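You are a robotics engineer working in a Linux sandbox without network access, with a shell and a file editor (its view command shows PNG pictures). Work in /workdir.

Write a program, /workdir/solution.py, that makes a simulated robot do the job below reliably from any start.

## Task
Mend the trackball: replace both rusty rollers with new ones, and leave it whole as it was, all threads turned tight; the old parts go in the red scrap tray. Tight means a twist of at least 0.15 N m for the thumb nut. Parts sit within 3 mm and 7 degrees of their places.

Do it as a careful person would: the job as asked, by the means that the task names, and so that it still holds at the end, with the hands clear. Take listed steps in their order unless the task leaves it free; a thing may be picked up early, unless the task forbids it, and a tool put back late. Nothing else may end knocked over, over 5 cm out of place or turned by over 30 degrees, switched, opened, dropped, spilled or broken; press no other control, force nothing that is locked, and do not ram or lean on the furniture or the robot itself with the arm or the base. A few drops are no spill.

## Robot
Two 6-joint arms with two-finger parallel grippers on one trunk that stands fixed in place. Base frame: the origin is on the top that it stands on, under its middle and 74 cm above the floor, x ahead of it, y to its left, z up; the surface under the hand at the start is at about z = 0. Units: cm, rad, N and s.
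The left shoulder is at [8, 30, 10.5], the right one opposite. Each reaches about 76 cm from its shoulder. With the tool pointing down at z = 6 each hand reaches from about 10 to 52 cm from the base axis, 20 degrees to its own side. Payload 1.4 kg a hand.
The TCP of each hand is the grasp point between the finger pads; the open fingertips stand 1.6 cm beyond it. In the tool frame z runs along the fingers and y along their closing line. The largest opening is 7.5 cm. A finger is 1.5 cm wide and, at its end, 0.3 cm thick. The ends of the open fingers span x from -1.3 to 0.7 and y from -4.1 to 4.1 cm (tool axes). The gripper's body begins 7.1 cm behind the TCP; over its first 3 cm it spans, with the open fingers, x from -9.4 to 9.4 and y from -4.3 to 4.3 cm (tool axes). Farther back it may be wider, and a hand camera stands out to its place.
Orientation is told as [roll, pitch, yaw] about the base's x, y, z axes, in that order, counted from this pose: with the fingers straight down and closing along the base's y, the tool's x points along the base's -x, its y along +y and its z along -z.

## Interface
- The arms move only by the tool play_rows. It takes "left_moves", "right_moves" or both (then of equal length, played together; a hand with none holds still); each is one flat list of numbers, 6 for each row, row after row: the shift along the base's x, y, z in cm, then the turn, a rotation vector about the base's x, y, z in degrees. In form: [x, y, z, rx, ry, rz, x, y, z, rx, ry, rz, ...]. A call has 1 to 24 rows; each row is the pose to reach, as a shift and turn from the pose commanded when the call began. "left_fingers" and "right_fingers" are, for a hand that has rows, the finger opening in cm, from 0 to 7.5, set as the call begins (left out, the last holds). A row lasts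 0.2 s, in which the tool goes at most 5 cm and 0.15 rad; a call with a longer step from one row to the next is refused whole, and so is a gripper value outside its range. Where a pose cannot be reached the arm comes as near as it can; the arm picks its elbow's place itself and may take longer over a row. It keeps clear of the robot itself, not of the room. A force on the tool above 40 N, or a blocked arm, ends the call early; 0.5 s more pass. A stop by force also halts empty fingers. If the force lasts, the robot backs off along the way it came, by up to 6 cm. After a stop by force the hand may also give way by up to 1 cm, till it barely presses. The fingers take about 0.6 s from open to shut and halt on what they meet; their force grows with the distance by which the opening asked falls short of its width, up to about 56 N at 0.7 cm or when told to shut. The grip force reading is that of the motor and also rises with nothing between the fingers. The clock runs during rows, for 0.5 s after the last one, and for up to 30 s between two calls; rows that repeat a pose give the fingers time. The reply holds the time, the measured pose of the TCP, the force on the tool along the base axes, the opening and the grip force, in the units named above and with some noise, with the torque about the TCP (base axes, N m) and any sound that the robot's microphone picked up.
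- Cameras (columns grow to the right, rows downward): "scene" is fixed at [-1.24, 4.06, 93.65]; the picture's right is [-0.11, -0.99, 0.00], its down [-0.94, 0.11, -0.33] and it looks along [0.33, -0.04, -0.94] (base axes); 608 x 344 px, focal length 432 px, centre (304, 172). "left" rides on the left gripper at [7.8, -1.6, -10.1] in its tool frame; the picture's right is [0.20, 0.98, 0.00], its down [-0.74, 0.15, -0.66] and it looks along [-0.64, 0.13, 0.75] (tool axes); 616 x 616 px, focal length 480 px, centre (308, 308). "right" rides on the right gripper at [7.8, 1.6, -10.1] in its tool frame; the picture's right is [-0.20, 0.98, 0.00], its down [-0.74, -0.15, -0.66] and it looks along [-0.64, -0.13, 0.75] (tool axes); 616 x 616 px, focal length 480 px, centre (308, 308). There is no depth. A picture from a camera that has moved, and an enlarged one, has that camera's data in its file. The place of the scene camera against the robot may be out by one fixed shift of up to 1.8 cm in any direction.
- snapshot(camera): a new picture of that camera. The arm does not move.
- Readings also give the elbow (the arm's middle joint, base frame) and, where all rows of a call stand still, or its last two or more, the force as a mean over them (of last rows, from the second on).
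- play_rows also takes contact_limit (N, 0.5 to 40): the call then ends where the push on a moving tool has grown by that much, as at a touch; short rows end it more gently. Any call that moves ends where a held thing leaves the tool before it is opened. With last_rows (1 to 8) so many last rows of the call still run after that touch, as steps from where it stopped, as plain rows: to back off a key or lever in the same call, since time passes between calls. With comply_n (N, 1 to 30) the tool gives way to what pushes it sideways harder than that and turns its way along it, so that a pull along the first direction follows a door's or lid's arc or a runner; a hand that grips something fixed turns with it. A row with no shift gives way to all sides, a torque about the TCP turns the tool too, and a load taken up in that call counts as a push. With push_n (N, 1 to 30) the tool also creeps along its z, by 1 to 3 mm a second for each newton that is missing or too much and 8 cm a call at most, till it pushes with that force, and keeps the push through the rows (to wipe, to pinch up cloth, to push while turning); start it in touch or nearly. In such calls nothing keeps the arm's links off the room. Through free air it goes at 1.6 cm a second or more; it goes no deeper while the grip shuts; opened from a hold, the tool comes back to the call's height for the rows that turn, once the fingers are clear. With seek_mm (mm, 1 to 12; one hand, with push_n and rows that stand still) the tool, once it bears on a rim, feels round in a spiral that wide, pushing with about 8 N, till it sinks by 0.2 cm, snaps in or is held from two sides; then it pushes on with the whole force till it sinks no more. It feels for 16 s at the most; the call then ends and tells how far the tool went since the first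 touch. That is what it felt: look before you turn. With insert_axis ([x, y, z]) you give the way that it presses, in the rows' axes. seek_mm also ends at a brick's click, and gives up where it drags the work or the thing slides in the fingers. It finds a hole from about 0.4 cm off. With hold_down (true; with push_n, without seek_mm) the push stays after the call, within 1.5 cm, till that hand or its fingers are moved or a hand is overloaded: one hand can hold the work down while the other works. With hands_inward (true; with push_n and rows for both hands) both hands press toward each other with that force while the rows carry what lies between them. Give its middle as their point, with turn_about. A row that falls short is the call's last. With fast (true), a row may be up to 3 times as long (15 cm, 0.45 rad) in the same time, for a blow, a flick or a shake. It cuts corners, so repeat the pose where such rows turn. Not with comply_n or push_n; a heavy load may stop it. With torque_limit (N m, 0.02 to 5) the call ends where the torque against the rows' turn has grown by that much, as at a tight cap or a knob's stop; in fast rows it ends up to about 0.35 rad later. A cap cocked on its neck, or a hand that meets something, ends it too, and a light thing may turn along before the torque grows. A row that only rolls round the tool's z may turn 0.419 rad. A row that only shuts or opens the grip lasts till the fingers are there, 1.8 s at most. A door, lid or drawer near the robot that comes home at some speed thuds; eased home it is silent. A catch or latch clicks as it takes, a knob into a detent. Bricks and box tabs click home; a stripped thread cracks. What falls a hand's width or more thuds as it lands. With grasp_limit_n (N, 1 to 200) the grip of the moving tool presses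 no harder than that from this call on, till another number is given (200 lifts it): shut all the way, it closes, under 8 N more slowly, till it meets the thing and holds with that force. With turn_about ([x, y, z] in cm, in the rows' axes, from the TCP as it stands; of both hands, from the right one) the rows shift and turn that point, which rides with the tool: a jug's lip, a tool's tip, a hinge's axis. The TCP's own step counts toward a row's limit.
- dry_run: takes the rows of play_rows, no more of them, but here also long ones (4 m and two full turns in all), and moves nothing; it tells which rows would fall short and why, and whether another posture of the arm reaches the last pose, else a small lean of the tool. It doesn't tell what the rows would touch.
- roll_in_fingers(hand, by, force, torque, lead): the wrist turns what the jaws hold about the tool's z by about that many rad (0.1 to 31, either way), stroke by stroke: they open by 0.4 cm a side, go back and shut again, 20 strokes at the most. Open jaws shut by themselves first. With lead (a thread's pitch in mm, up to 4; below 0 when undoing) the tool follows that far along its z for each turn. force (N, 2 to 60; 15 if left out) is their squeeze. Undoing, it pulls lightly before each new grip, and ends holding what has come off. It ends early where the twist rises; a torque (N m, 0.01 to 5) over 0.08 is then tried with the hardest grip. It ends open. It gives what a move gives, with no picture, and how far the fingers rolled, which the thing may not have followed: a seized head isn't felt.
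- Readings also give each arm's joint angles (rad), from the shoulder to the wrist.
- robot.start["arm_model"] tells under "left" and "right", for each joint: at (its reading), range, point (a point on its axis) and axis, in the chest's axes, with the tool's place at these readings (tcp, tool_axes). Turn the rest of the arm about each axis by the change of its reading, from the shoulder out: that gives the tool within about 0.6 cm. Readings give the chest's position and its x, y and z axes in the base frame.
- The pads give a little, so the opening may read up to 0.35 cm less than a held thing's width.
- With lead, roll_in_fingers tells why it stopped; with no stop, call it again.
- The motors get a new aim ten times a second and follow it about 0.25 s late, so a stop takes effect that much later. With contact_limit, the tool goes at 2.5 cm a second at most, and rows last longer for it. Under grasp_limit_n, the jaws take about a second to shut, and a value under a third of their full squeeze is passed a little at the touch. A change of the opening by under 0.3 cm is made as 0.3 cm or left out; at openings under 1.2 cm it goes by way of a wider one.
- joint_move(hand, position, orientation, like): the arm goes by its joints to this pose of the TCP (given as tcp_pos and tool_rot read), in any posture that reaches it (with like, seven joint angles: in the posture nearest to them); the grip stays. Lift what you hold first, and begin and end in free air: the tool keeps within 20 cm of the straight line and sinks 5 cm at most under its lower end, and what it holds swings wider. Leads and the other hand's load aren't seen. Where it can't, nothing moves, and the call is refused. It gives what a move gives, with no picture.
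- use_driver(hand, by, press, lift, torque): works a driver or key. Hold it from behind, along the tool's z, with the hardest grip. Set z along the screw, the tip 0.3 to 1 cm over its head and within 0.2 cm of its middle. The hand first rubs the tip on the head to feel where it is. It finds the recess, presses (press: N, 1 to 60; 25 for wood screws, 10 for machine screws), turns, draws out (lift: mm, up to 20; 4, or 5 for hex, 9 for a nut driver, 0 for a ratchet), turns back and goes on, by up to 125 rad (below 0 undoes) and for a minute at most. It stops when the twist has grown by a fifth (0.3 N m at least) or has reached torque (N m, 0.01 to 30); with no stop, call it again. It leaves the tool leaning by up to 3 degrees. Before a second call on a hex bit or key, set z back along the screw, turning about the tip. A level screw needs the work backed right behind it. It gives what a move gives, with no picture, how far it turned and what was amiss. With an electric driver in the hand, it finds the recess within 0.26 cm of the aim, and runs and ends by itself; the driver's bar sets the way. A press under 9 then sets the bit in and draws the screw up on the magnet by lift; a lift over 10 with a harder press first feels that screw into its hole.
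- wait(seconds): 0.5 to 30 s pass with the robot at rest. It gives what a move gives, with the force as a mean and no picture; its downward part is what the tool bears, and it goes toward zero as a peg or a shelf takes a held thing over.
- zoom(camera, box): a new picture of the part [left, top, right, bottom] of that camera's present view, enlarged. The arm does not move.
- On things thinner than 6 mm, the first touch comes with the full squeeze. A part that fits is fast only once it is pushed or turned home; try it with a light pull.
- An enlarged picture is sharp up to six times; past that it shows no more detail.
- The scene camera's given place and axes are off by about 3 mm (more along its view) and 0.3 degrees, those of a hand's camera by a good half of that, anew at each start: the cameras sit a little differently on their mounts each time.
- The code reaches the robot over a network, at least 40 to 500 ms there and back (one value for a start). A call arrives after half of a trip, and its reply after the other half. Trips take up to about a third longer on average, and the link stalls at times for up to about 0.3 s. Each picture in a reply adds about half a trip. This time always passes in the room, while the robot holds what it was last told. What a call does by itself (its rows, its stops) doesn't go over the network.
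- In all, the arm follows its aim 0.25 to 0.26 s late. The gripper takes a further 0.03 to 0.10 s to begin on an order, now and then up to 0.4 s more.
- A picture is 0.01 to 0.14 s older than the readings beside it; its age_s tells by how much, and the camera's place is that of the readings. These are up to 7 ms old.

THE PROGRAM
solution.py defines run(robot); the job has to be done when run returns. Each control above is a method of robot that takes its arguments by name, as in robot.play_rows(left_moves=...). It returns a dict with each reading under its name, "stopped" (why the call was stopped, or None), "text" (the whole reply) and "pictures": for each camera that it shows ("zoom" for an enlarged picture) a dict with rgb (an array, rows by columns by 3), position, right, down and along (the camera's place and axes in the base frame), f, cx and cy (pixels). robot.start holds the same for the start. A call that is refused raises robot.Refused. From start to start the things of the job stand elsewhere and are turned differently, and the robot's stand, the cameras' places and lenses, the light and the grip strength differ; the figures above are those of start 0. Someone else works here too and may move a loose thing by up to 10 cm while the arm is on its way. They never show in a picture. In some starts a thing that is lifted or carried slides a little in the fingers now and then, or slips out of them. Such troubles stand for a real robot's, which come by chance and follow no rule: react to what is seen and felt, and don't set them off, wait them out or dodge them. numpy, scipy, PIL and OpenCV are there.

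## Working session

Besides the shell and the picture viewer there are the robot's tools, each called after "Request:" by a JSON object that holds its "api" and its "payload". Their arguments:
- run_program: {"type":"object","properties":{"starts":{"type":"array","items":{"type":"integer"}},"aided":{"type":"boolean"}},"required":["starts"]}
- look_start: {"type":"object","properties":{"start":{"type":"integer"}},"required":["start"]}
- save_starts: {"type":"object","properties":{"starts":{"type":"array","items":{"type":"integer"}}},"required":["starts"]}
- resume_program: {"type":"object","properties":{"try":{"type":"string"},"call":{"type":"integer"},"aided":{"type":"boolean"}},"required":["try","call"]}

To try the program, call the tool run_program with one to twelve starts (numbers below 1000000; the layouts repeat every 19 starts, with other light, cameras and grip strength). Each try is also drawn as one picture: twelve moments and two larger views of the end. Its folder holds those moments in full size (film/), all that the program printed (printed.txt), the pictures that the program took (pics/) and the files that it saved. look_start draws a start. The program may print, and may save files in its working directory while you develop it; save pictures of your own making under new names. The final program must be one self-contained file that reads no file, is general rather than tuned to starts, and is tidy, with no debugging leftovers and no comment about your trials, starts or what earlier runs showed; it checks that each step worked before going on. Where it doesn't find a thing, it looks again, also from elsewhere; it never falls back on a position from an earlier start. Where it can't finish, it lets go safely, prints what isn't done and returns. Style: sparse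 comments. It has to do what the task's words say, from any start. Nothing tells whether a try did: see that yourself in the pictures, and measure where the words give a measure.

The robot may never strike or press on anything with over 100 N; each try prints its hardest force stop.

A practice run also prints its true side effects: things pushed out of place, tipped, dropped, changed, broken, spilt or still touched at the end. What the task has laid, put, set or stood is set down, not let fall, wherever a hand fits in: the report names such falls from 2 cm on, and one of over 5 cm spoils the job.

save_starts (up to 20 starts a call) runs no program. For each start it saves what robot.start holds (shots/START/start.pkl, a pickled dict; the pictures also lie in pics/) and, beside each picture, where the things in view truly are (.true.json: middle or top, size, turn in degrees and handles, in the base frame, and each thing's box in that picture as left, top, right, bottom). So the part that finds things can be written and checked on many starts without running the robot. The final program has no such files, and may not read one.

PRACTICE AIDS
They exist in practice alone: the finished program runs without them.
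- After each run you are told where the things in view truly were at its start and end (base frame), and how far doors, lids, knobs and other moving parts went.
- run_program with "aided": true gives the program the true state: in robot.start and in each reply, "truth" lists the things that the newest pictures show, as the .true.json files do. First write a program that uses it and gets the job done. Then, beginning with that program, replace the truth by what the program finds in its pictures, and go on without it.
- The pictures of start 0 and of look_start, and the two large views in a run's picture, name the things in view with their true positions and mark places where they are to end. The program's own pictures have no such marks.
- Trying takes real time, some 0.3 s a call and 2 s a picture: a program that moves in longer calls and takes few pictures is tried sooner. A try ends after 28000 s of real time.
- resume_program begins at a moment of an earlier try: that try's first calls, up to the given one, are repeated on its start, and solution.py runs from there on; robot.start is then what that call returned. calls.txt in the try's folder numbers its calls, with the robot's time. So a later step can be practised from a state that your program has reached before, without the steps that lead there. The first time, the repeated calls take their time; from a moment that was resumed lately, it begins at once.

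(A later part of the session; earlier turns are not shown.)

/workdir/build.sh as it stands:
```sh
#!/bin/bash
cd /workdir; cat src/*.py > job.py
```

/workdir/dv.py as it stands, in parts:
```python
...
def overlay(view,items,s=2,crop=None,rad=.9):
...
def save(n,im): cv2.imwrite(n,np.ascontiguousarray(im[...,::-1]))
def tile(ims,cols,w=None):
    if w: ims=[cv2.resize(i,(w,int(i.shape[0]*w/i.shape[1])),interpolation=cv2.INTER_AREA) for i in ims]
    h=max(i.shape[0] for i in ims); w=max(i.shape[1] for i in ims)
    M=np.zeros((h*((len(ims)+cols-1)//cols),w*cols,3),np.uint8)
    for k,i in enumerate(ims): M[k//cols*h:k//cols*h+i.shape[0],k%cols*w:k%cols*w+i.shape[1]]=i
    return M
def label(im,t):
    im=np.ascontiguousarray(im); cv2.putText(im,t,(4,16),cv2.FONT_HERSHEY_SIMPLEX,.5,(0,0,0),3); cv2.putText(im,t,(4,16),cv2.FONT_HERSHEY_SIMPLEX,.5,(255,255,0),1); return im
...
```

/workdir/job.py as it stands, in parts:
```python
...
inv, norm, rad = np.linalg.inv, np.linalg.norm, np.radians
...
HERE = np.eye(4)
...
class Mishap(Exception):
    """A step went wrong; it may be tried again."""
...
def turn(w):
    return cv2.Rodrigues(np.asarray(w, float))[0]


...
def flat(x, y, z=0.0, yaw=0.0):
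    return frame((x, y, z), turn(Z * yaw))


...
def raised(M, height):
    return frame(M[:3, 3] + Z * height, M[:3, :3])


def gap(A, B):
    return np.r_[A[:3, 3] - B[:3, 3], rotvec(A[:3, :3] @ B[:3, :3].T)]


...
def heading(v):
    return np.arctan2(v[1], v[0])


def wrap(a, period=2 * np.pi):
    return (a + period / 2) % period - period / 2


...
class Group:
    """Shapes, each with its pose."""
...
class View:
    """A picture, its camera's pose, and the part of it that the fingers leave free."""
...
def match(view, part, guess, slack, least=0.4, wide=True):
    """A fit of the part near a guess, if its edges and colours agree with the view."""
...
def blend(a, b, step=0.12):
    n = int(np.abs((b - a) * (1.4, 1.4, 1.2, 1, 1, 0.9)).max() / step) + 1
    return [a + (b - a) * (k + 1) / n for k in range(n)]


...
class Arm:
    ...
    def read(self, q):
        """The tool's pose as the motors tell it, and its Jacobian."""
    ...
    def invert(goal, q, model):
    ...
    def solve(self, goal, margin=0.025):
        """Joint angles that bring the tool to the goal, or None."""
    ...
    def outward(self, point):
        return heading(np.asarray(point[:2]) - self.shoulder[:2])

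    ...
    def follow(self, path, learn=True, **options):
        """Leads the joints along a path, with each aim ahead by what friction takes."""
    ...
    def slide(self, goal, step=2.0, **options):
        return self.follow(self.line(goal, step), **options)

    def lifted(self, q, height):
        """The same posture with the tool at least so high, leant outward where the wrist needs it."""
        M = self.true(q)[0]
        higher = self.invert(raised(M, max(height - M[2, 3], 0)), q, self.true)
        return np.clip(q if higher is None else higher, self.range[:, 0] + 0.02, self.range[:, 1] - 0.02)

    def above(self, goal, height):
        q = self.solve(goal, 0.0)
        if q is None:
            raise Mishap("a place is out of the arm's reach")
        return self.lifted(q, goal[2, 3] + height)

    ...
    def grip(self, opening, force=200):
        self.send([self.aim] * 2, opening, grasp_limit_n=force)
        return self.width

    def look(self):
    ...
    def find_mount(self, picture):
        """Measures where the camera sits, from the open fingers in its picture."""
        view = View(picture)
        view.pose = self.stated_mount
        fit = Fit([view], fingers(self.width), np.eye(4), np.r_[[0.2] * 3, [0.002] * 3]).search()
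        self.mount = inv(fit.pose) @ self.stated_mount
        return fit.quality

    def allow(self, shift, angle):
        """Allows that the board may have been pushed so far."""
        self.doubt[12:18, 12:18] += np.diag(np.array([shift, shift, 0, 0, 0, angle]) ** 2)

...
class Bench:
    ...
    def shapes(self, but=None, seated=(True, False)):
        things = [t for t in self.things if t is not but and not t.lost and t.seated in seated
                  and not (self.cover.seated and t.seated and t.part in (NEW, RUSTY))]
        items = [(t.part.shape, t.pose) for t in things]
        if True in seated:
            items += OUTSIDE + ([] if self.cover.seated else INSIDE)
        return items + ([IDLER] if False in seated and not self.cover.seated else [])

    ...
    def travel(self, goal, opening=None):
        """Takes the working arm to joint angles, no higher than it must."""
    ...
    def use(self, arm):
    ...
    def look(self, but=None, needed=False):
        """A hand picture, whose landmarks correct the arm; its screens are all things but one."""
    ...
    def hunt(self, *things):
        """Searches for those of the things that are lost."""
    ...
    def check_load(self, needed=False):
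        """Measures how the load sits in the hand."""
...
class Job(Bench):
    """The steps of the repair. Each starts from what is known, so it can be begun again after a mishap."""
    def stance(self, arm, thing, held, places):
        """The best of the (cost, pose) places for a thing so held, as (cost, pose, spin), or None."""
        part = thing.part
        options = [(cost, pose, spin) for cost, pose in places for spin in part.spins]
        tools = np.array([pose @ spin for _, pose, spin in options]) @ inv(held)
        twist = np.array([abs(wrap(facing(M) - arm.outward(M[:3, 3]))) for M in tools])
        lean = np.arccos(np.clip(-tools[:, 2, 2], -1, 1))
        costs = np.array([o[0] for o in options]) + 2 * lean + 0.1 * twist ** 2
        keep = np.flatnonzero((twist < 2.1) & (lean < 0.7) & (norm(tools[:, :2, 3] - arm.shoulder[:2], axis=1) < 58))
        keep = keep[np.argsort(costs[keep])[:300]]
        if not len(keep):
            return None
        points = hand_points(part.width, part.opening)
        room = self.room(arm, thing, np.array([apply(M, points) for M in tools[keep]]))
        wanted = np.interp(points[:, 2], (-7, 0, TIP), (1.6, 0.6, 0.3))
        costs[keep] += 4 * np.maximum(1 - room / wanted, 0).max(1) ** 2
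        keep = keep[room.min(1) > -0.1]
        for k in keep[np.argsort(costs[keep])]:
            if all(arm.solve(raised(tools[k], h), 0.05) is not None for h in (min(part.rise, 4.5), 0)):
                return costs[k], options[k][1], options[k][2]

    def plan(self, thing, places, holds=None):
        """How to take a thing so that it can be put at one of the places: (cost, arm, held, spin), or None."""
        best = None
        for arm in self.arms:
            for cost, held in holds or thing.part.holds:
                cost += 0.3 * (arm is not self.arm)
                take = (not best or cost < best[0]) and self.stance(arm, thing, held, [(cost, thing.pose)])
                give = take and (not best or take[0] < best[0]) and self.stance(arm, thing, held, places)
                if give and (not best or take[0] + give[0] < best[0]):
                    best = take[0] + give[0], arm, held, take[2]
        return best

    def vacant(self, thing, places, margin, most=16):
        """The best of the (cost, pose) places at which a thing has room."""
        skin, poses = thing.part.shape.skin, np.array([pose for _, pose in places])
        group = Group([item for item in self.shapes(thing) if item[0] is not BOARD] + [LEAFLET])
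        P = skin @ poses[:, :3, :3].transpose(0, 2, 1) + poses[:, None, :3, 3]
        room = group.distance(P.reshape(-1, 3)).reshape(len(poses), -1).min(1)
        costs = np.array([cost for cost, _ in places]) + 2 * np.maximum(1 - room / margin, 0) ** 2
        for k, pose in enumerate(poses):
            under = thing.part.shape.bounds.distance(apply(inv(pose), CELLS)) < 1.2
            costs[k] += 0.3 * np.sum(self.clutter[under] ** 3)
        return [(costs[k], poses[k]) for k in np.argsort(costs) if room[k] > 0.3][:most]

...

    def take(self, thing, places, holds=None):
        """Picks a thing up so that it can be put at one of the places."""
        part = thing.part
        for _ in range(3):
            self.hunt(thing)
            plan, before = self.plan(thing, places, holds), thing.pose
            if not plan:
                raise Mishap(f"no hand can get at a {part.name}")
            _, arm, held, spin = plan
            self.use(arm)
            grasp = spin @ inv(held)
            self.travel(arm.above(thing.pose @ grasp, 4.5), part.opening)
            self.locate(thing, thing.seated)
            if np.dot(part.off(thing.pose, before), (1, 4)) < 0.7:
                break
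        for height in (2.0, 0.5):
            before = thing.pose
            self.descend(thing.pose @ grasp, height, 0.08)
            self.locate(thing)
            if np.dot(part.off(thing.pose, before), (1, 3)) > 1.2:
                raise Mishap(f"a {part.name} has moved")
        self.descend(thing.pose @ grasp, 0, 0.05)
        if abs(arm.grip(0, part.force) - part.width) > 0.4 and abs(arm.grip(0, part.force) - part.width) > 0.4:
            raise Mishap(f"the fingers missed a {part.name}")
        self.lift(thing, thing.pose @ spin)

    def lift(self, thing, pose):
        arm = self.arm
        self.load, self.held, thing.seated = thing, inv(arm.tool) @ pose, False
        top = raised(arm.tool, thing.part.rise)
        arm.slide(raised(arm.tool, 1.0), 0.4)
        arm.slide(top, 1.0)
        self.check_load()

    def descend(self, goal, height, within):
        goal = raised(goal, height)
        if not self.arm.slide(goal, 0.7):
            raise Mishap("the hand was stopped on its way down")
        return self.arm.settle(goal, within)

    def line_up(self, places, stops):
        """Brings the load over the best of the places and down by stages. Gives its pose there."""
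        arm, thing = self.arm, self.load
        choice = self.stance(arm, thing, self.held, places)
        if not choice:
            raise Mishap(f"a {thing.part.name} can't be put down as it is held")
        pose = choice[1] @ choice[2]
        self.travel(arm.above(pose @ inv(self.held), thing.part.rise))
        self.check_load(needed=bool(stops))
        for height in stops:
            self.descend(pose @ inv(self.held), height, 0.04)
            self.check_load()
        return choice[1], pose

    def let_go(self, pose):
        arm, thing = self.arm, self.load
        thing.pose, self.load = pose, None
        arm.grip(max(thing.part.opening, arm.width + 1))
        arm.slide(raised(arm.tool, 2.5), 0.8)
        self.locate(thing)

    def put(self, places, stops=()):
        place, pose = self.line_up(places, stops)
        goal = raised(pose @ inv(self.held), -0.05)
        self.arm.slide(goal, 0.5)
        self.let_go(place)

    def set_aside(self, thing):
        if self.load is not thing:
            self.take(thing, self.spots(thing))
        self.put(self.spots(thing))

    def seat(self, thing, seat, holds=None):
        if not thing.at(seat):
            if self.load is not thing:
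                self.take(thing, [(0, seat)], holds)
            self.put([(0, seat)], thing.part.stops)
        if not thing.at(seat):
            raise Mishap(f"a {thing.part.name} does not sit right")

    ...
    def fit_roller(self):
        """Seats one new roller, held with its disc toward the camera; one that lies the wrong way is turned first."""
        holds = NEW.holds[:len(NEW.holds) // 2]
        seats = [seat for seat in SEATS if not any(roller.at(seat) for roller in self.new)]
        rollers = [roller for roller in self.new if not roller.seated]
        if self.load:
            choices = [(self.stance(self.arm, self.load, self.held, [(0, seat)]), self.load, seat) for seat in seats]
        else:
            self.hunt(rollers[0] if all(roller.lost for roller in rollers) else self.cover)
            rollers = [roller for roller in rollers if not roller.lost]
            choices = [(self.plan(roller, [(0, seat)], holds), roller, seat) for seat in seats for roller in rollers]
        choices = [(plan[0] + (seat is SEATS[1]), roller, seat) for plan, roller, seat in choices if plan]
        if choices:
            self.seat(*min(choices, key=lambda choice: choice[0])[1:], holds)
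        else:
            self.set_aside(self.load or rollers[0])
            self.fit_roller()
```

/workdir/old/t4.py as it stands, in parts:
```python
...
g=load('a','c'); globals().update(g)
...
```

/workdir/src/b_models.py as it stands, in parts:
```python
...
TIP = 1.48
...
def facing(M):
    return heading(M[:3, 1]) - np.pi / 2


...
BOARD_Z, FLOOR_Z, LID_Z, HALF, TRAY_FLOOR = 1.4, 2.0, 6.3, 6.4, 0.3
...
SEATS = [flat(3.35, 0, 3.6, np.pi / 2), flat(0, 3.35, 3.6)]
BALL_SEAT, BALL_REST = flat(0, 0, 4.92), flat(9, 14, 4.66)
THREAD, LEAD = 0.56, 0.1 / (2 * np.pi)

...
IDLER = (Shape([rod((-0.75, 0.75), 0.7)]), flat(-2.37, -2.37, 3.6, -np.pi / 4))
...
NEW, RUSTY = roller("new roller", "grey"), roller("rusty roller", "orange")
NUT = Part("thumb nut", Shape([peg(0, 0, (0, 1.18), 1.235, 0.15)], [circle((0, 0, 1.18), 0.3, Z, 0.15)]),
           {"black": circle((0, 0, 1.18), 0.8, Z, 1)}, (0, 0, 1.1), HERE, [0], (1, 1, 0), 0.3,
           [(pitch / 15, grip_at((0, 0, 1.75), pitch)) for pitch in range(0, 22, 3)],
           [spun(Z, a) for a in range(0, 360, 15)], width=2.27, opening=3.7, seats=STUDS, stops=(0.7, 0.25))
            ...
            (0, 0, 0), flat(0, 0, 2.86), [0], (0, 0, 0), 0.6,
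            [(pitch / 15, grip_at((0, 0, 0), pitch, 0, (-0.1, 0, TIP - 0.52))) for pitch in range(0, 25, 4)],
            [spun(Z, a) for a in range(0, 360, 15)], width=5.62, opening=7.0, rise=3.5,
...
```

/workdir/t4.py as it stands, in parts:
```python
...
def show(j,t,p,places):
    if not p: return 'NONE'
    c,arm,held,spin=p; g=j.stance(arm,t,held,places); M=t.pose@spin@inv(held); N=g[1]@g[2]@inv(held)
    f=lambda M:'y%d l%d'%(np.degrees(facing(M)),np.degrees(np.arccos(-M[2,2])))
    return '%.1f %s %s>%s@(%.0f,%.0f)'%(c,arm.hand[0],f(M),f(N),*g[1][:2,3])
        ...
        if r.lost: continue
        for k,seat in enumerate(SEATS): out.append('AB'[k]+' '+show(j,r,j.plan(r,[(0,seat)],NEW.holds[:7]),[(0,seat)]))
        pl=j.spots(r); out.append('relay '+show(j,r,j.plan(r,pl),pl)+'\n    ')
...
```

```bash
cd /workdir; python - <<'E'
p='src/b_models.py'; s=open(p).read()
s=s.replace("THREAD, LEAD = 0.56,","THREAD, LEAD = 0.6,")
s=s.replace("(-0.1, 0, TIP - 0.52))","(-0.1, 0, TIP - 0.52 + 0.008 * pitch))")
open(p,'w').write(s)
p='src/f_job.py'; s=open(p).read()
s=s.replace("(1.6, 0.6, 0.3))","(1.6, 0.6, 0.25))").replace("costs[keep] += 4 * np","costs[keep] += 3 * np")
a=s.index("    def plan("); b=s.index("    def vacant(")
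s=s[:a]+'''    def ways(self, holds):
        return [(cost, arm, held) for arm in self.arms for cost, held in holds]

    def plan(self, thing, places, ways=None):
        """How to take a thing so that it can be put at one of the places: (cost, arm, held, spin), or None."""
        best = None
        for cost, arm, held in ways or self.ways(thing.part.holds):
            cost += 0.3 * (arm is not self.arm)
            take = (not best or cost < best[0]) and self.stance(arm, thing, held, [(cost, thing.pose)])
            give = take and (not best or take[0] < best[0]) and self.stance(arm, thing, held, places)
            if give and (not best or take[0] + give[0] < best[0]):
                best = take[0] + give[0], arm, held, take[2]
        return best

'''+s[b:]
s=s.replace("def take(self, thing, places, holds=None)","def take(self, thing, places, ways=None)").replace("self.plan(thing, places, holds)","self.plan(thing, places, ways)")
s=s.replace("def seat(self, thing, seat, holds=None)","def seat(self, thing, seat, ways=None)").replace("self.take(thing, [(0, seat)], holds)","self.take(thing, [(0, seat)], ways)")
s=s.replace("holds = NEW.holds[:len(NEW.holds) // 2]","ways = self.ways(NEW.holds[:len(NEW.holds) // 2])").replace("[(0, seat)], holds), roller","[(0, seat)], ways), roller").replace("[1:], holds)","[1:], ways)")
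a=s.index("    def line_up("); b=s.index("    def let_go(")
s=s[:a]+'''    def line_up(self, pose, stops):
        """Brings the load over a pose, then down by stages."""
        self.travel(self.arm.above(pose @ inv(self.held), self.load.part.rise))
        self.check_load(needed=bool(stops))
        for height in stops:
            self.descend(pose @ inv(self.held), height, 0.04)
            self.check_load()

'''+s[b:]
s=s.replace('''        place, pose = self.line_up(places, stops)
        goal = raised(pose @ inv(self.held), -0.05)
        self.arm.slide(goal, 0.5)
        self.let_go(place)
''','''        choice = self.stance(self.arm, self.load, self.held, places)
        if not choice:
            raise Mishap(f"a {self.load.part.name} can't be put down as it is held")
        _, place, spin = choice
        self.line_up(place @ spin, stops)
        self.arm.slide(raised(place @ spin @ inv(self.held), -0.05), 0.5)
        self.let_go(place)
''')
s+='''
    # ------------------------------------------------------------ the nuts

    @staticmethod
    def span(arm, held, stud):
        """The least and the greatest yaw through which an arm can turn a nut so held."""
        out, ends = arm.outward(stud[:3, 3]), []
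        for side in (-1, 1):
            twist = 0.0
            while twist < 2 and arm.solve(flat(*stud[:2, 3], LID_Z + 1, out + side * twist) @ inv(held), 0.04) is not None:
                twist += 0.1
            ends.append(out + side * (twist - 0.1))
        return ends

    def strokes(self, stud):
        """The ways to hold a nut on a stud; those that turn it farthest cost least."""
        ways = [(cost, np.diff(self.span(arm, held, stud))[0], arm, held) for cost, arm, held in self.ways(NUT.holds)]
        return [(4 + cost - span, arm, held) for cost, span, arm, held in ways if span > 1]

    def reach_nut(self, nut, end):
        """Sets the open fingers round a nut on its stud, at one end of their stroke."""
        for _ in range(2):
            _, arm, held = min(self.strokes(nut.pose), key=lambda way: way[0] + 0.4 * (way[1] is not self.arm))
            self.use(arm)
        yaws = self.span(arm, held, nut.pose)
        goal = nut.pose @ flat(0, 0, 0, yaws[end]) @ inv(held)
        self.travel(arm.above(goal, 2.5), NUT.opening)
        self.gauge(nut)
        self.descend(nut.pose @ flat(0, 0, 0, yaws[end]) @ inv(held), 0, 0.1)
        return held, yaws

    def gauge(self, nut):
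        """Measures how far a nut stands above the cover."""
        view = self.look(nut, True)
        fit = match(view, NUT, nut.pose, np.array([0.03, 0.03, 0.2, 0.01, 0.01, 1e-3]))
        if not fit:
            nut.lost, nut.seated = True, False
            raise Mishap("a nut is not on its stud")
        nut.pose = raised(nut.pose, fit.pose[2, 3] - nut.pose[2, 3])
        return nut.pose[2, 3] - LID_Z

    def wind(self, nut, held, end, lead=0.0, pause=0, step=0.42, **options):
        """Turns the hand about a nut's axis to a yaw, rising by the lead. Gives the angle turned."""
        arm = self.arm
        out = arm.outward(nut.pose[:3, 3])
        start, path = out + wrap(facing(arm.tool) - out), [arm.q]
        for yaw in np.linspace(start, end, int(abs(end - start) / step) + 2)[1:]:
            pose = raised(nut.pose, (yaw - start) * lead) @ flat(0, 0, 0, yaw)
            path.append(arm.invert(pose @ inv(held), path[-1], arm.true))
        if any(q is None for q in path):
            raise Mishap("a nut can't be turned from here")
        arm.follow(path[:1] * pause + path[1:], learn=False, fast=step > 0.15, **options)
        turned = out + wrap(facing(arm.tool) - out) - start
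        nut.pose = raised(nut.pose, turned * lead)
        return turned

    def unscrew(self, nut):
        held, (low, high) = self.reach_nut(nut, 0)
        arm, past = self.arm, 0.0
        for count in range(30):
            height = nut.pose[2, 3] - LID_Z
            if count % 3 == 1 or height > THREAD - 0.15:
                height = self.gauge(nut)
            squeeze = 1.6 if height < 0.05 else 2.0
            turned = self.wind(nut, held, high, LEAD, 2, opening=squeeze, grasp_limit_n=200)
            past = max(height, past if past > THREAD - 0.07 else 0) + turned * LEAD
            if past > THREAD + 0.025:
                before = arm.tool
                arm.slide(raised(before, 0.8), 0.4, learn=False)
                if gap(arm.tool, before)[2] > 0.45:
                    arm.grip(0, NUT.force)
                    return self.lift(nut, arm.tool @ held)
                arm.slide(before, learn=False)
            self.wind(nut, held, low, 0, 1, opening=NUT.opening)
        raise Mishap("a nut does not come off")

    def remove_nut(self, nut):
        self.hunt(nut)
        if nut.seated:
            self.unscrew(nut)
        if self.load is nut or np.abs(nut.pose[:2, 3]).max() < HALF + 2:
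            self.set_aside(nut)

    def start_nut(self, nut, stud):
        """Sets a nut on its stud and gives it the first turn."""
        top = raised(stud, THREAD)
        if self.load is not nut:
            self.take(nut, [(0, top)], self.strokes(stud))
        arm = self.arm
        low, high = self.span(arm, self.held, stud)
        self.line_up(top @ flat(0, 0, 0, high), NUT.stops)
        held = self.held
        self.descend(top @ flat(0, 0, 0, high) @ inv(held), -0.1, 0.04)
        nut.pose, nut.seated, self.load = raised(top, -0.1), True, None
        self.wind(nut, held, low, LEAD, step=0.14)
        arm.grip(NUT.opening)
        nut.pose = top
        self.gauge(nut)

    def twist(self):
        return self.arm.reply[self.arm.hand + "_ft_torque"][2]

    def tighten(self, nut):
        held, (low, high) = self.reach_nut(nut, 1)
        for count in range(30):
            height = nut.pose[2, 3] - LID_Z
            if count % 3 == 0 or height < 0.2:
                height = self.gauge(nut)
            if height < 0.04 + (high - low) * LEAD:
                break
            self.wind(nut, held, low, LEAD, 2, opening=2.0, grasp_limit_n=200)
            self.wind(nut, held, high, 0, 1, opening=NUT.opening)
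        else:
            raise Mishap("a nut does not run down its thread")
        return held, low, high

    # ------------------------------------------------------------ the whole

    def recover(self):
        """Lets go of what is not properly held and draws the hand back."""
        arm, thing = self.arm, self.load
        if thing:
            try:
                self.check_load()
            except Mishap:
                if arm.width < 0.6 * thing.part.width:
                    thing.lost, self.load = True, None
        if not self.load and arm.width < 7:
            arm.grip(arm.width + 1.2)
        arm.follow(blend(arm.q, arm.lifted(arm.q, min(arm.tool[2, 3] + 3, 12)), 0.03))

    def attempt(self, step, *things):
        for tries_left in range(6, -1, -1):
            for arm in self.arms:
                arm.allow(0.08, 0.003)
            try:
                return step(*things)
            except (Mishap, self.robot.Refused) as mishap:
                print(f"{step.__name__}: {mishap}")
                if self.arm:
                    self.recover()
                if not tries_left:
                    raise

    def prepare(self):
        for arm in self.arms:
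            arm.find_mount(self.robot.start["pictures"][arm.hand])
            arm.follow(blend(arm.q, arm.parked))

    def steps(self):
        """The steps, each with what it gets done."""
        yield "finding the trackball", self.find_board
        yield "finding the tray and the new rollers", self.hunt, self.tray, *self.new
        for nut in self.nuts[::-1]:
            yield "taking the nuts off", self.remove_nut, nut
        yield "taking the cover off", self.set_aside, self.cover
        yield "taking the ball out", self.seat, self.ball, BALL_REST
        for roller in self.rusty:
            yield "scrapping the rusty rollers", self.scrap, roller
        for _ in SEATS:
            yield "fitting the new rollers", self.fit_roller
        yield "putting the ball back", self.seat, self.ball, BALL_SEAT
        yield "putting the cover back", self.seat, self.cover, HERE
'''
open(p,'w').write(s)
E
./build.sh
cat > harness.py <<'E'
import pickle, numpy as np, cv2, os, sys, time, io, functools
import job, dv
np.set_printoptions(precision=2,suppress=True,linewidth=170)
class Rec:
    """Wraps the robot: counts calls, keeps replies."""
    def __init__(s,robot,n=0):
        s.r=robot; s.start=robot.start; s.Refused=robot.Refused; s.n=n; s.log=[]; s.t=0
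    def __getattr__(s,name):
        f=getattr(s.r,name)
        def call(**kw):
            s.n+=1
            r=f(**kw); s.t=r.get('time',s.t)
            s.log.append((s.n,name,kw,{k:v for k,v in r.items() if k!='pictures'}))
            ex=[l for l in r['text'].split('\n') if not l.startswith(('left_','right_','chest','time')) and 'allow a turn' not in l]
            if name not in('snapshot','zoom') and (ex or r['stopped']): say('!!',name,r['stopped'],' | '.join(ex)[:300])
            return r
        return call
REC=[None]; LOG=[None]
def say(*a):
    if LOG[0] is None: LOG[0]=open('trace.txt','a',buffering=1)
    print('#%d'%(REC[0].n if REC[0] else 0),*a,file=LOG[0])
def named():
    out={}
    for k,v in vars(job).items():
        if isinstance(v,job.Part): out[k]=v; out[k+'.shape']=v.shape
        elif isinstance(v,job.Shape): out[k]=v
    for k in ('CRADLES','INSIDE'):
        for i,x in enumerate(getattr(job,k)): out['%s%d'%(k,i)]=x[0]
    out['IDLER0']=job.IDLER[0]
    return out
class P(pickle.Pickler):
    def persistent_id(s,o):
        if isinstance(o,Rec): return 'robot'
        if isinstance(o,(job.Part,job.Shape)):
            for k,v in named().items():
                if v is o: return k
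class U(pickle.Unpickler):
    def persistent_load(s,k): return REC[0] if k=='robot' else named()[k]
def dump(o,path): P(open(path,'wb')).dump(o)
def load(path): return U(open(path,'rb')).load()
def keep(tag,**things):
    def strip(v):
        if isinstance(v,job.View):
            return dict(view=1,png=cv2.imencode('.png',v.rgb)[1],f=v.f,middle=v.middle,pose=v.pose.copy(),free=cv2.imencode('.png',v.free)[1],screens=[(s,M) for s,M,_ in v.screens.items])
        if isinstance(v,(list,tuple)): return [strip(x) for x in v]
        return v
    dump({k:strip(v) for k,v in things.items()},'k%04d_%s.pkl'%(REC[0].n,tag))
def unstrip(v):
    if isinstance(v,dict) and 'png' in v:
        P=v['pose']; w=job.View(dict(rgb=cv2.imdecode(v['png'],-1),f=v['f'],cx=v['middle'][0]+.5,cy=v['middle'][1]+.5,position=P[:3,3],right=P[:3,0],down=P[:3,1],along=P[:3,2]))
        w.free=cv2.imdecode(v['free'],-1); w.screens=job.Group(v['screens']); return w
    if isinstance(v,list): return [unstrip(x) for x in v]
    return v
def fetch(path): return {k:unstrip(v) for k,v in load(path).items()}
def checkpoint(name,state):
    dump((REC[0].n,state),'cp_%s.pkl'%name); say('CHECKPOINT',name,'t=%.0f'%REC[0].t)
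def restore(path,robot):
    REC[0]=Rec(robot); n,state=load(path); REC[0].n=n; return state
D=np.r_[1,1,1,57.3,57.3,57.3]
def fmt(v): return '['+' '.join('%.2f'%x if i<3 else '%.1f'%x for i,x in enumerate(v))+']'
def where(M): return '(%.2f %.2f %.2f y%.0f)'%(*M[:3,3],np.degrees(job.heading(M[:3,0])))
def tool(M): return '(%.2f %.2f %.2f y%.0f l%.0f)'%(*M[:3,3],np.degrees(job.wrap(job.facing(M))),np.degrees(np.arccos(min(1,-M[2,2]))))
def ft(a): return 'F%s T%s w%.2f g%.0f'%(a.reply[a.hand+'_wrist_force'],a.reply[a.hand+'_ft_torque'],a.width,a.reply[a.hand+'_gripper_force'])
LAST={}
def hook(cls,name):
    def deco(g):
        f=getattr(cls,name)
        @functools.wraps(f)
        def w(*a,**k): return g(f,*a,**k)
        setattr(cls,name,w)
    return deco
def instrument():
    J,A=job.Job,job.Arm
    @hook(A,'sight')
    def _(f,a,view,shape,*r):
        t=a.tool; o=f(a,view,shape,*r); LAST['sight']='sight %s %s'%('%.2f/%d'%(o.quality,o.count) if o else 'NONE',fmt(job.gap(a.tool,t)*D)); LAST['view']=view; return o
    @hook(A,'settle')
    def _(f,a,goal,*r):
        n=REC[0].n; e0=job.gap(goal,a.tool); o=f(a,goal,*r); say('   settle z%.2f'%goal[2,3],fmt(e0[:3]),'->',fmt(o*D),'n%d'%(REC[0].n-n),ft(a)); return o
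    @hook(A,'grip')
    def _(f,a,*r):
        o=f(a,*r); say('   grip',r,tool(a.tool),ft(a)); return o
    @hook(J,'travel')
    def _(f,j,*r):
        t=REC[0].t; f(j,*r); say('  travel',j.arm.hand,tool(j.arm.tool),'%.1fs'%(REC[0].t-t))
    @hook(J,'peer')
    def _(f,j,*r,**k):
        v=f(j,*r,**k); say('  peer',r,LAST.get('sight') if v else None)
        if v: keep('peer',view=v,items=j.shapes(None,(True,)))
        return v
    @hook(J,'spot')
    def _(f,j,view,t):
        t0=time.process_time(); o=f(j,view,t); say('  spot',t.part.name,o and ('%.2f/%.2f'%(o.quality,o.share),where(o.pose)),'%.1fs'%(time.process_time()-t0))
        keep('spot',view=view,items=[(t.part.shape,o.pose)] if o else []); return o
    @hook(J,'locate')
    def _(f,j,t,*r):
        M=t.pose; o=None
        try: o=f(j,t,*r); return o
        finally:
            say('  locate',t.part.name,o and '%.2f/%.2f'%(o.quality,o.share),o and fmt(job.gap(o.pose,M)*D),where(t.pose),'seated'*t.seated,LAST['sight'])
            keep('locate',view=LAST['view'],items=[(t.part.shape,o.pose if o else M)]+j.shapes(t,(True,)))
    @hook(J,'check_load')
    def _(f,j,*r,**k):
        H=j.held; o=None; t=j.load
        try: o=f(j,*r,**k); return o
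        finally:
            say('  load',t.part.name,o and '%.2f/%.2f'%(o.quality,o.share),fmt(job.gap(j.held,H)*D),where(t.pose),'w%.2f'%j.arm.width,LAST['sight'])
            keep('load',view=LAST['view'],items=[(t.part.shape,t.pose)]+j.shapes(t,(True,)))
    @hook(J,'gauge')
    def _(f,j,t):
        z=t.pose[2,3]-job.LID_Z; o=None
        try: o=f(j,t); return o
        finally:
            say('  gauge %.3f ->'%z,o and '%.3f'%o,LAST['sight']); keep('gauge',view=LAST['view'],items=[(t.part.shape,t.pose)]+j.shapes(t,(True,)))
    @hook(J,'wind')
    def _(f,j,nut,held,end,*r,**k):
        o=f(j,nut,held,end,*r,**k)
        if k.get('opening',0)<3: say('   wind %.2f'%o,fmt(job.gap(j.arm.tool@held,nut.pose@job.flat(0,0,0,end))*D),ft(j.arm))
        return o
    @hook(J,'recover')
    def _(f,j):
        import traceback; say('RECOVER',traceback.format_exc().strip().split('\n')[-1]); f(j)
def drive(robot,resume=None,until=None,after=None):
    instrument(); t0=time.time()
    if resume: k0,j=restore('/workdir/runs/'+resume,robot)
    else: REC[0]=Rec(robot); j=job.Job(REC[0]); j.prepare(); k0=0
    try:
        for k,(name,step,*things) in enumerate(j.steps()):
            if k<k0: continue
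            checkpoint('%02d'%k,(k,j))
            if k==until: break
            say('STEP',k,name); j.attempt(step,*things)
        else: checkpoint('%02d'%(k+1),(k+1,j))
        if after: after(j)
    except Exception:
        import traceback; print(traceback.format_exc()[-900:]); say(traceback.format_exc())
    print('end step',k,'calls',REC[0].n,'sim %.0f wall %.0f cpu %.0f'%(REC[0].t,time.time()-t0,time.process_time()))
    pickle.dump(REC[0].log,open('log.pkl','wb'))
E
cat > show.py <<'E'
from harness import *
import glob
# show.py run n1 n2 ... [w=..] [crop=l,t,r,b]
run=glob.glob('/workdir/runs/'+sys.argv[1]+'*')[0]; o=dict(a.split('=') for a in sys.argv[2:] if '=' in a); ims=[]
for n in [a for a in sys.argv[2:] if '=' not in a]:
  for f in sorted(glob.glob(run+'/k%04d_*.pkl'%int(n)))[:1]:
    d=fetch(f); v=d['view']; items=[tuple(i) for i in d['items']]
    v.screens=job.Group([])
    if 'raw' in o: items=[]
    elif len(items)>1: items=[items[0],(job.Group(items[1:]),job.HERE)]
    im=dv.overlay(v,items,2,tuple(map(int,o['crop'].split(','))) if 'crop' in o else (0,0,616,480),rad=float(o.get('rad',1.2)))
    ims.append(dv.label(cv2.resize(im,None,fx=int(o.get('w',500))/im.shape[1],fy=int(o.get('w',500))/im.shape[1],interpolation=cv2.INTER_AREA),os.path.basename(f)[1:-4]))
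dv.save('/workdir/v/a.png',dv.tile(ims,min(len(ims),int(o.get('c',3)))))
E
cat > solution.py <<'E'
import sys; sys.path.insert(0,'/workdir')
from harness import *
def run(robot):
    drive(robot)
E
python t4.py 5 11 2>&1 | tail; sed -i 's/NEW.holds\[:7\]/j.ways(NEW.holds[:7])/' t4.py;  python t4.py 5 11 2>&1 | tail
```

```text
5 nut(-12,4) | nut(-2,-12) | cover 1.3 l y0 l0>y0 l0@(-2,16) | ball 0.9 l y-90 l0>y-30 l0@(9,14) | rusty 1.0 r y90 l10>y0 l3@(9,-26) | rusty 1.0 r y0 l10>y0 l3@(9,-20) 1s
Traceback (most recent call last):
  File "/workdir/t4.py", line 32, in <module>
    for k,seat in enumerate(SEATS): out.append('AB'[k]+' '+show(j,r,j.plan(r,[(0,seat)],NEW.holds[:7]),[(0,seat)]))
                                                                    ~~~~~~^^^^^^^^^^^^^^^^^^^^^^^^^^^^
  File "/workdir/job.py", line 1192, in plan
    for cost, arm, held in ways or self.ways(thing.part.holds):
        ^^^^^^^^^^^^^^^
ValueError: not enough values to unpack (expected 3, got 2)
5 nut(-12,4) | nut(-2,-12) | cover 1.3 l y0 l0>y0 l0@(-2,16) | ball 0.9 l y-90 l0>y-30 l0@(9,14) | rusty 1.0 r y90 l10>y0 l3@(9,-26) | rusty 1.0 r y0 l10>y0 l3@(9,-20) 1s
     A 1.1 r y-248 l3>y90 l10@(3,0) | B 1.1 r y-248 l3>y0 l10@(0,3) | relay 1.0 r y-248 l3>y58 l3@(-12,-6)
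     | A 1.2 r y-265 l5>y90 l10@(3,0) | B 1.2 r y-265 l5>y0 l10@(0,3) | relay 1.1 r y-265 l5>y58 l3@(-12,-6)
     1s
11 nut(-12,4) | nut(0,-12) | cover 1.4 l y0 l6>y0 l6@(-2,22) | ball 2.4 l y-45 l7>y-30 l7@(9,14) | rusty 1.0 r y90 l10>y0 l3@(9,-26) | rusty 1.0 r y0 l10>y0 l3@(9,-20) 2s
     A 1.5 r y80 l5>y90 l10@(3,0) | B 1.4 l y80 l3>y0 l10@(0,3) | relay 1.4 r y80 l5>y49 l3@(-12,-6)
     | A 1.8 r y-226 l15>y90 l4@(3,0) | B 1.8 r y-226 l15>y0 l4@(0,3) | relay 1.6 r y-225 l20>y49 l3@(-12,-6)
     2s
```

Request:
{"api": "run_program", "payload": {"starts": [3,11,13,7]}}

```text
start 3: the program ran to its end; ended at 486 s after 257 calls; force stops 1, the hardest at 40 N; side effects: track base was pushed out of place; picture: runs/012_start3/film.png
truly, at the start (base frame, cm): new roller middle [23.8, 1.6, 2.4], turned 78.0 degrees; new roller middle [25.5, -26.7, 2.4], turned -58.0 degrees; ball middle [36.3, 2.6, 4.9], turned -90.0 degrees; trackball cover middle [36.3, 2.6, 5.7], turned -90.0 degrees; thumb nut middle [31.3, 7.6, 6.9], turned -90.0 degrees; thumb nut middle [41.3, -2.4, 6.9], turned -90.0 degrees; red scrap tray top [44.8, -20.4, 1.8], turned 90.0 degrees; scrap tray middle [44.8, -20.4, 2.7], turned -90.0 degrees; trackball base middle [36.3, 2.6, 4.2], turned -90.0 degrees; trackball project board middle [36.3, 2.6, 1.6], turned -90.0 degrees; patch lead middle [25.5, 52.5, 0.3]; phono plug middle [34.8, 57.3, 0.6], turned -90.0 degrees; trackball leaflet middle [62.4, 3.5, 13.3], turned -91.0 degrees; phono plug middle [34.8, 61.5, 0.6], turned -90.0 degrees; patch lead middle [25.5, 59.4, 0.3]
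truly, at the end (base frame, cm): new roller middle [23.8, 1.6, 2.5], turned 78.0 degrees; new roller middle [25.5, -26.7, 2.5], turned -58.0 degrees; ball middle [34.8, 19.7, 4.9], turned -91.0 degrees; trackball cover middle [34.8, 19.6, 5.7], turned -90.0 degrees; thumb nut middle [29.7, 24.6, 7.4], turned 173.0 degrees; thumb nut middle [39.9, 14.7, 7.3], turned 52.0 degrees; rusty roller middle [38.2, 19.0, 3.6], turned -89.0 degrees; red scrap tray top [44.8, -20.4, 1.8], turned 90.0 degrees; trackball base middle [34.8, 19.7, 4.2], turned -89.0 degrees; scrap tray middle [44.8, -20.4, 2.7], turned -90.0 degrees; patch lead middle [25.5, 59.4, 0.3]; phono plug middle [34.8, 61.5, 0.6], turned -90.0 degrees; trackball project board middle [36.3, 2.6, 1.6], turned -90.0 degrees
remove_nut: a nut does not come off
remove_nut: a nut is not on its stud
remove_nut: a thumb nut is not properly in the hand
seat: the trackball was not where it had been
seat: the trackball was not where it had been
seat: the trackball was not where it had been
seat: the trackball was not where it had been
seat: the trackball was not where it had been
seat: the trackball was not where it had been
seat: the trackball was not where it had been
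arness.py", line 132, in drive
    say('STEP',k,name); j.attempt(step,*things)
                        ~~~~~~~~~^^^^^^^^^^^^^^
  File "/workdir/job.py", line 1483, in attempt
    return step(*things)
  File "/workdir/job.py", line 1310, in seat
    self.take(thing, [(0, seat)], ways)
    ~~~~~~~~~^^^^^^^^^^^^^^^^^^^^^^^^^^
  File "/workdir/job.py", line 1250, in take
    self.locate(thing, thing.seated)
    ~~~~~~~~~~~^^^^^^^^^^^^^^^^^^^^^
  File "/workdir/harness.py", line 69, in w
    def w(*a,**k): return g(f,*a,**k)
                          ~^^^^^^^^^^
  File "/workdir/harness.py", line 98, in _
    try: o=f(j,t,*r); return o
           ~^^^^^^^^
  File "/workdir/job.py", line 1128, in locate
    view = self.look(thing, needed)
  File "/workdir/job.py", line 1021, in look
    raise Mishap("the trackball was not where it had been")
job.Mishap: the trackball was not where it had been

end step 5 calls 257 sim 486 wall 786 cpu 60

start 11: the program ran to its end; ended at 124 s after 65 calls; force stops 0; side effects: track nut1 is still touched; picture: runs/012_start11/film.png
truly, at the start (base frame, cm): new roller middle [30.8, 9.2, 2.4], turned 80.0 degrees; new roller middle [20.1, -15.6, 1.8], turned 132.0 degrees; ball middle [36.3, -2.4, 4.9], turned -90.0 degrees; trackball cover middle [36.3, -2.4, 5.7], turned -90.0 degrees; thumb nut middle [31.3, 2.6, 6.9], turned -90.0 degrees; thumb nut middle [41.3, -7.4, 6.9], turned -90.0 degrees; red scrap tray top [44.8, -25.4, 1.8], turned 90.0 degrees; scrap tray middle [44.8, -25.4, 2.7], turned -90.0 degrees; monitor plug middle [35.1, 45.3, 0.6], turned -90.0 degrees; monitor plug middle [35.1, 49.5, 0.6], turned -90.0 degrees; patch lead middle [25.5, 47.5, 0.3]; phono plug middle [34.8, 52.3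, 0.6], turned -90.0 degrees; trackball base middle [36.3, -2.4, 4.2], turned -90.0 degrees; phono plug middle [34.8, 56.5, 0.6], turned -90.0 degrees; trackball project board middle [36.3, -2.4, 1.6], turned -90.0 degrees; patch lead middle [25.5, 54.4, 0.3]
truly, at the end (base frame, cm): new roller middle [30.8, 9.2, 2.5], turned 80.0 degrees; new roller middle [20.1, -15.6, 1.8], turned 132.0 degrees; ball middle [36.3, -2.4, 4.9], turned -88.0 degrees; trackball cover middle [36.3, -2.4, 5.7], turned -90.0 degrees; thumb nut middle [31.3, 2.6, 6.9], turned -90.0 degrees; thumb nut middle [41.2, -7.3, 11.4], turned 165.0 degrees; rusty roller middle [39.6, -3.1, 3.6], turned -90.0 degrees; red scrap tray top [44.8, -25.4, 1.8], turned 90.0 degrees; trackball base middle [36.3, -2.4, 4.2], turned -90.0 degrees; trackball project board middle [36.3, -2.4, 1.6], turned -90.0 degrees; patch lead middle [25.5, 47.5, 0.3]; scrap tray middle [44.8, -25.4, 2.7], turned -90.0 degrees; monitor plug middle [35.1, 45.3, 0.6], turned -90.0 degrees; trackball leaflet middle [62.4, 0.1, 13.3], turned -90.0 degrees; monitor plug middle [35.1, 49.5, 0.6], turned -90.0 degrees; patch lead middle [25.5, 54.4, 0.3]
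remove_nut: a thumb nut can't be put down as it is held
remove_nut: a thumb nut can't be put down as it is held
remove_nut: a thumb nut can't be put down as it is held
remove_nut: a thumb nut can't be put down as it is held
remove_nut: a thumb nut can't be put down as it is held
remove_nut: a thumb nut can't be put down as it is held
remove_nut: a thumb nut can't be put down as it is held
Traceback (most recent call last):
  File "/workdir/harness.py", line 132, in drive
    say('STEP',k,name); j.attempt(step,*things)
                        ~~~~~~~~~^^^^^^^^^^^^^^
  File "/workdir/job.py", line 1483, in attempt
    return step(*things)
  File "/workdir/job.py", line 1428, in remove_nut
    self.set_aside(nut)
    ~~~~~~~~~~~~~~^^^^^
  File "/workdir/job.py", line 1305, in set_aside
    self.put(self.spots(thing))
    ~~~~~~~~^^^^^^^^^^^^^^^^^^^
  File "/workdir/job.py", line 1296, in put
    raise Mishap(f"a {self.load.part.name} can't be put down as it is held")
job.Mishap: a thumb nut can't be put down as it is held

end step 2 calls 65 sim 124 wall 191 cpu 25

start 13: the program ran to its end; ended at 120 s after 66 calls; force stops 0; side effects: track nut1 is still touched; picture: runs/012_start13/film.png
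truly, at the start (base frame, cm): new roller middle [19.4, -7.4, 1.7], turned -138.0 degrees; new roller middle [24.2, -17.9, 2.4], turned -14.0 degrees; ball middle [36.3, 7.6, 4.9], turned -90.0 degrees; trackball cover middle [36.3, 7.6, 5.7], turned -90.0 degrees; thumb nut middle [31.3, 12.6, 6.9], turned -90.0 degrees; thumb nut middle [41.3, 2.6, 6.9], turned -90.0 degrees; red scrap tray top [44.8, -15.4, 1.8], turned 90.0 degrees; scrap tray middle [44.8, -15.4, 2.7], turned -90.0 degrees; trackball base middle [36.3, 7.6, 4.2], turned -90.0 degrees; trackball project board middle [36.3, 7.6, 1.6], turned -90.0 degrees; trackball leaflet middle [61.3, 7.6, 13.3], turned -90.0 degrees; monitor plug middle [35.1, 59.5, 0.6], turned -90.0 degrees; patch lead middle [25.5, 57.5, 0.3]; phono plug middle [34.8, 62.3, 0.6], turned -90.0 degrees; phono plug middle [34.8, 66.5, 0.6], turned -90.0 degrees; patch lead middle [25.5, 64.4, 0.3]
truly, at the end (base frame, cm): new roller middle [19.4, -7.4, 1.7], turned -138.0 degrees; new roller middle [24.2, -17.9, 2.5], turned -14.0 degrees; ball middle [36.4, 7.6, 4.9], turned -91.0 degrees; trackball cover middle [36.4, 7.6, 5.7], turned -90.0 degrees; thumb nut middle [31.4, 12.6, 6.9], turned -90.0 degrees; thumb nut middle [43.3, 1.2, 11.3], turned 48.0 degrees; rusty roller middle [39.7, 6.8, 3.6], turned -90.0 degrees; red scrap tray top [44.8, -15.4, 1.8], turned 90.0 degrees; trackball base middle [36.3, 7.6, 4.2], turned -90.0 degrees; trackball project board middle [36.3, 7.6, 1.6], turned -90.0 degrees; trackball leaflet middle [61.3, 7.6, 13.3], turned -90.0 degrees; scrap tray middle [44.8, -15.4, 2.7], turned -90.0 degrees
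remove_nut: a thumb nut can't be put down as it is held
remove_nut: a thumb nut can't be put down as it is held
remove_nut: a thumb nut can't be put down as it is held
remove_nut: a thumb nut can't be put down as it is held
remove_nut: a thumb nut can't be put down as it is held
remove_nut: a thumb nut can't be put down as it is held
remove_nut: a thumb nut can't be put down as it is held
Traceback (most recent call last):
  File "/workdir/harness.py", line 132, in drive
    say('STEP',k,name); j.attempt(step,*things)
                        ~~~~~~~~~^^^^^^^^^^^^^^
  File "/workdir/job.py", line 1483, in attempt
    return step(*things)
  File "/workdir/job.py", line 1428, in remove_nut
    self.set_aside(nut)
    ~~~~~~~~~~~~~~^^^^^
  File "/workdir/job.py", line 1305, in set_aside
    self.put(self.spots(thing))
    ~~~~~~~~^^^^^^^^^^^^^^^^^^^
  File "/workdir/job.py", line 1296, in put
    raise Mishap(f"a {self.load.part.name} can't be put down as it is held")
job.Mishap: a thumb nut can't be put down as it is held

end step 2 calls 66 sim 120 wall 182 cpu 17

start 7: the program ran to its end; ended at 448 s after 210 calls; force stops 0; side effects: none; picture: runs/012_start7/film.png
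truly, at the start (base frame, cm): new roller middle [18.7, 6.8, 2.4], turned 152.0 degrees; new roller middle [21.2, 14.5, 2.4], turned 106.0 degrees; ball middle [31.3, 7.6, 4.9], turned -90.0 degrees; trackball cover middle [31.3, 7.6, 5.7], turned -90.0 degrees; thumb nut middle [26.3, 12.6, 6.9], turned -90.0 degrees; thumb nut middle [36.3, 2.6, 6.9], turned -90.0 degrees; red scrap tray top [39.8, -15.4, 1.8], turned 90.0 degrees; scrap tray middle [39.8, -15.4, 2.7], turned -90.0 degrees; trackball base middle [31.3, 7.6, 4.2], turned -90.0 degrees; trackball project board middle [31.3, 7.6, 1.6], turned -90.0 degrees; trackball leaflet middle [57.2, 6.4, 13.3], turned -89.0 degrees; monitor plug middle [30.1, 55.3, 0.6], turned -90.0 degrees; monitor plug middle [30.1, 59.5, 0.6], turned -90.0 degrees; patch lead middle [20.5, 57.5, 0.3]; phono plug middle [29.8, 62.3, 0.6], turned -90.0 degrees; phono plug middle [29.8, 66.5, 0.6], turned -90.0 degrees
truly, at the end (base frame, cm): new roller middle [18.7, 6.8, 2.4], turned 152.0 degrees; new roller middle [21.2, 14.5, 2.4], turned 106.0 degrees; ball middle [40.3, 21.6, 4.7], turned -62.0 degrees; trackball cover middle [25.4, 25.8, 3.1], turned -90.0 degrees; thumb nut middle [35.4, 19.5, 2.0], turned -178.0 degrees; thumb nut middle [27.1, -4.2, 2.0], turned 56.0 degrees; rusty roller middle [39.8, -18.4, 2.9], turned 179.0 degrees; rusty roller middle [30.6, 11.0, 3.6], turned 179.0 degrees; red scrap tray top [39.8, -15.4, 1.8], turned 90.0 degrees; trackball base middle [31.3, 7.6, 4.2], turned -91.0 degrees; trackball project board middle [31.3, 7.6, 1.6], turned -90.0 degrees; scrap tray middle [39.8, -15.4, 2.7], turned -90.0 degrees; monitor plug middle [30.1, 59.5, 0.6], turned -90.0 degrees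; phono plug middle [29.8, 62.3, 0.6], turned -90.0 degrees; patch lead middle [20.5, 64.4, 0.3]; phono plug middle [29.8, 66.5, 0.6], turned -90.0 degrees
remove_nut: a nut is not on its stud
scrap: a rusty roller is not where it was
scrap: no hand can get at a rusty roller
scrap: no hand can get at a rusty roller
scrap: no hand can get at a rusty roller
scrap: no hand can get at a rusty roller
scrap: no hand can get at a rusty roller
scrap: no hand can get at a rusty roller
Traceback (most recent call last):
  File "/workdir/harness.py", line 132, in drive
    say('STEP',k,name); j.attempt(step,*things)
                        ~~~~~~~~~^^^^^^^^^^^^^^
  File "/workdir/job.py", line 1483, in attempt
    return step(*things)
  File "/workdir/job.py", line 1323, in scrap
    self.take(roller, self.tray_spots(roller))
    ~~~~~~~~~^^^^^^^^^^^^^^^^^^^^^^^^^^^^^^^^^
  File "/workdir/job.py", line 1245, in take
    raise Mishap(f"no hand can get at a {part.name}")
job.Mishap: no hand can get at a rusty roller

end step 6 calls 210 sim 448 wall 526 cpu 59
```

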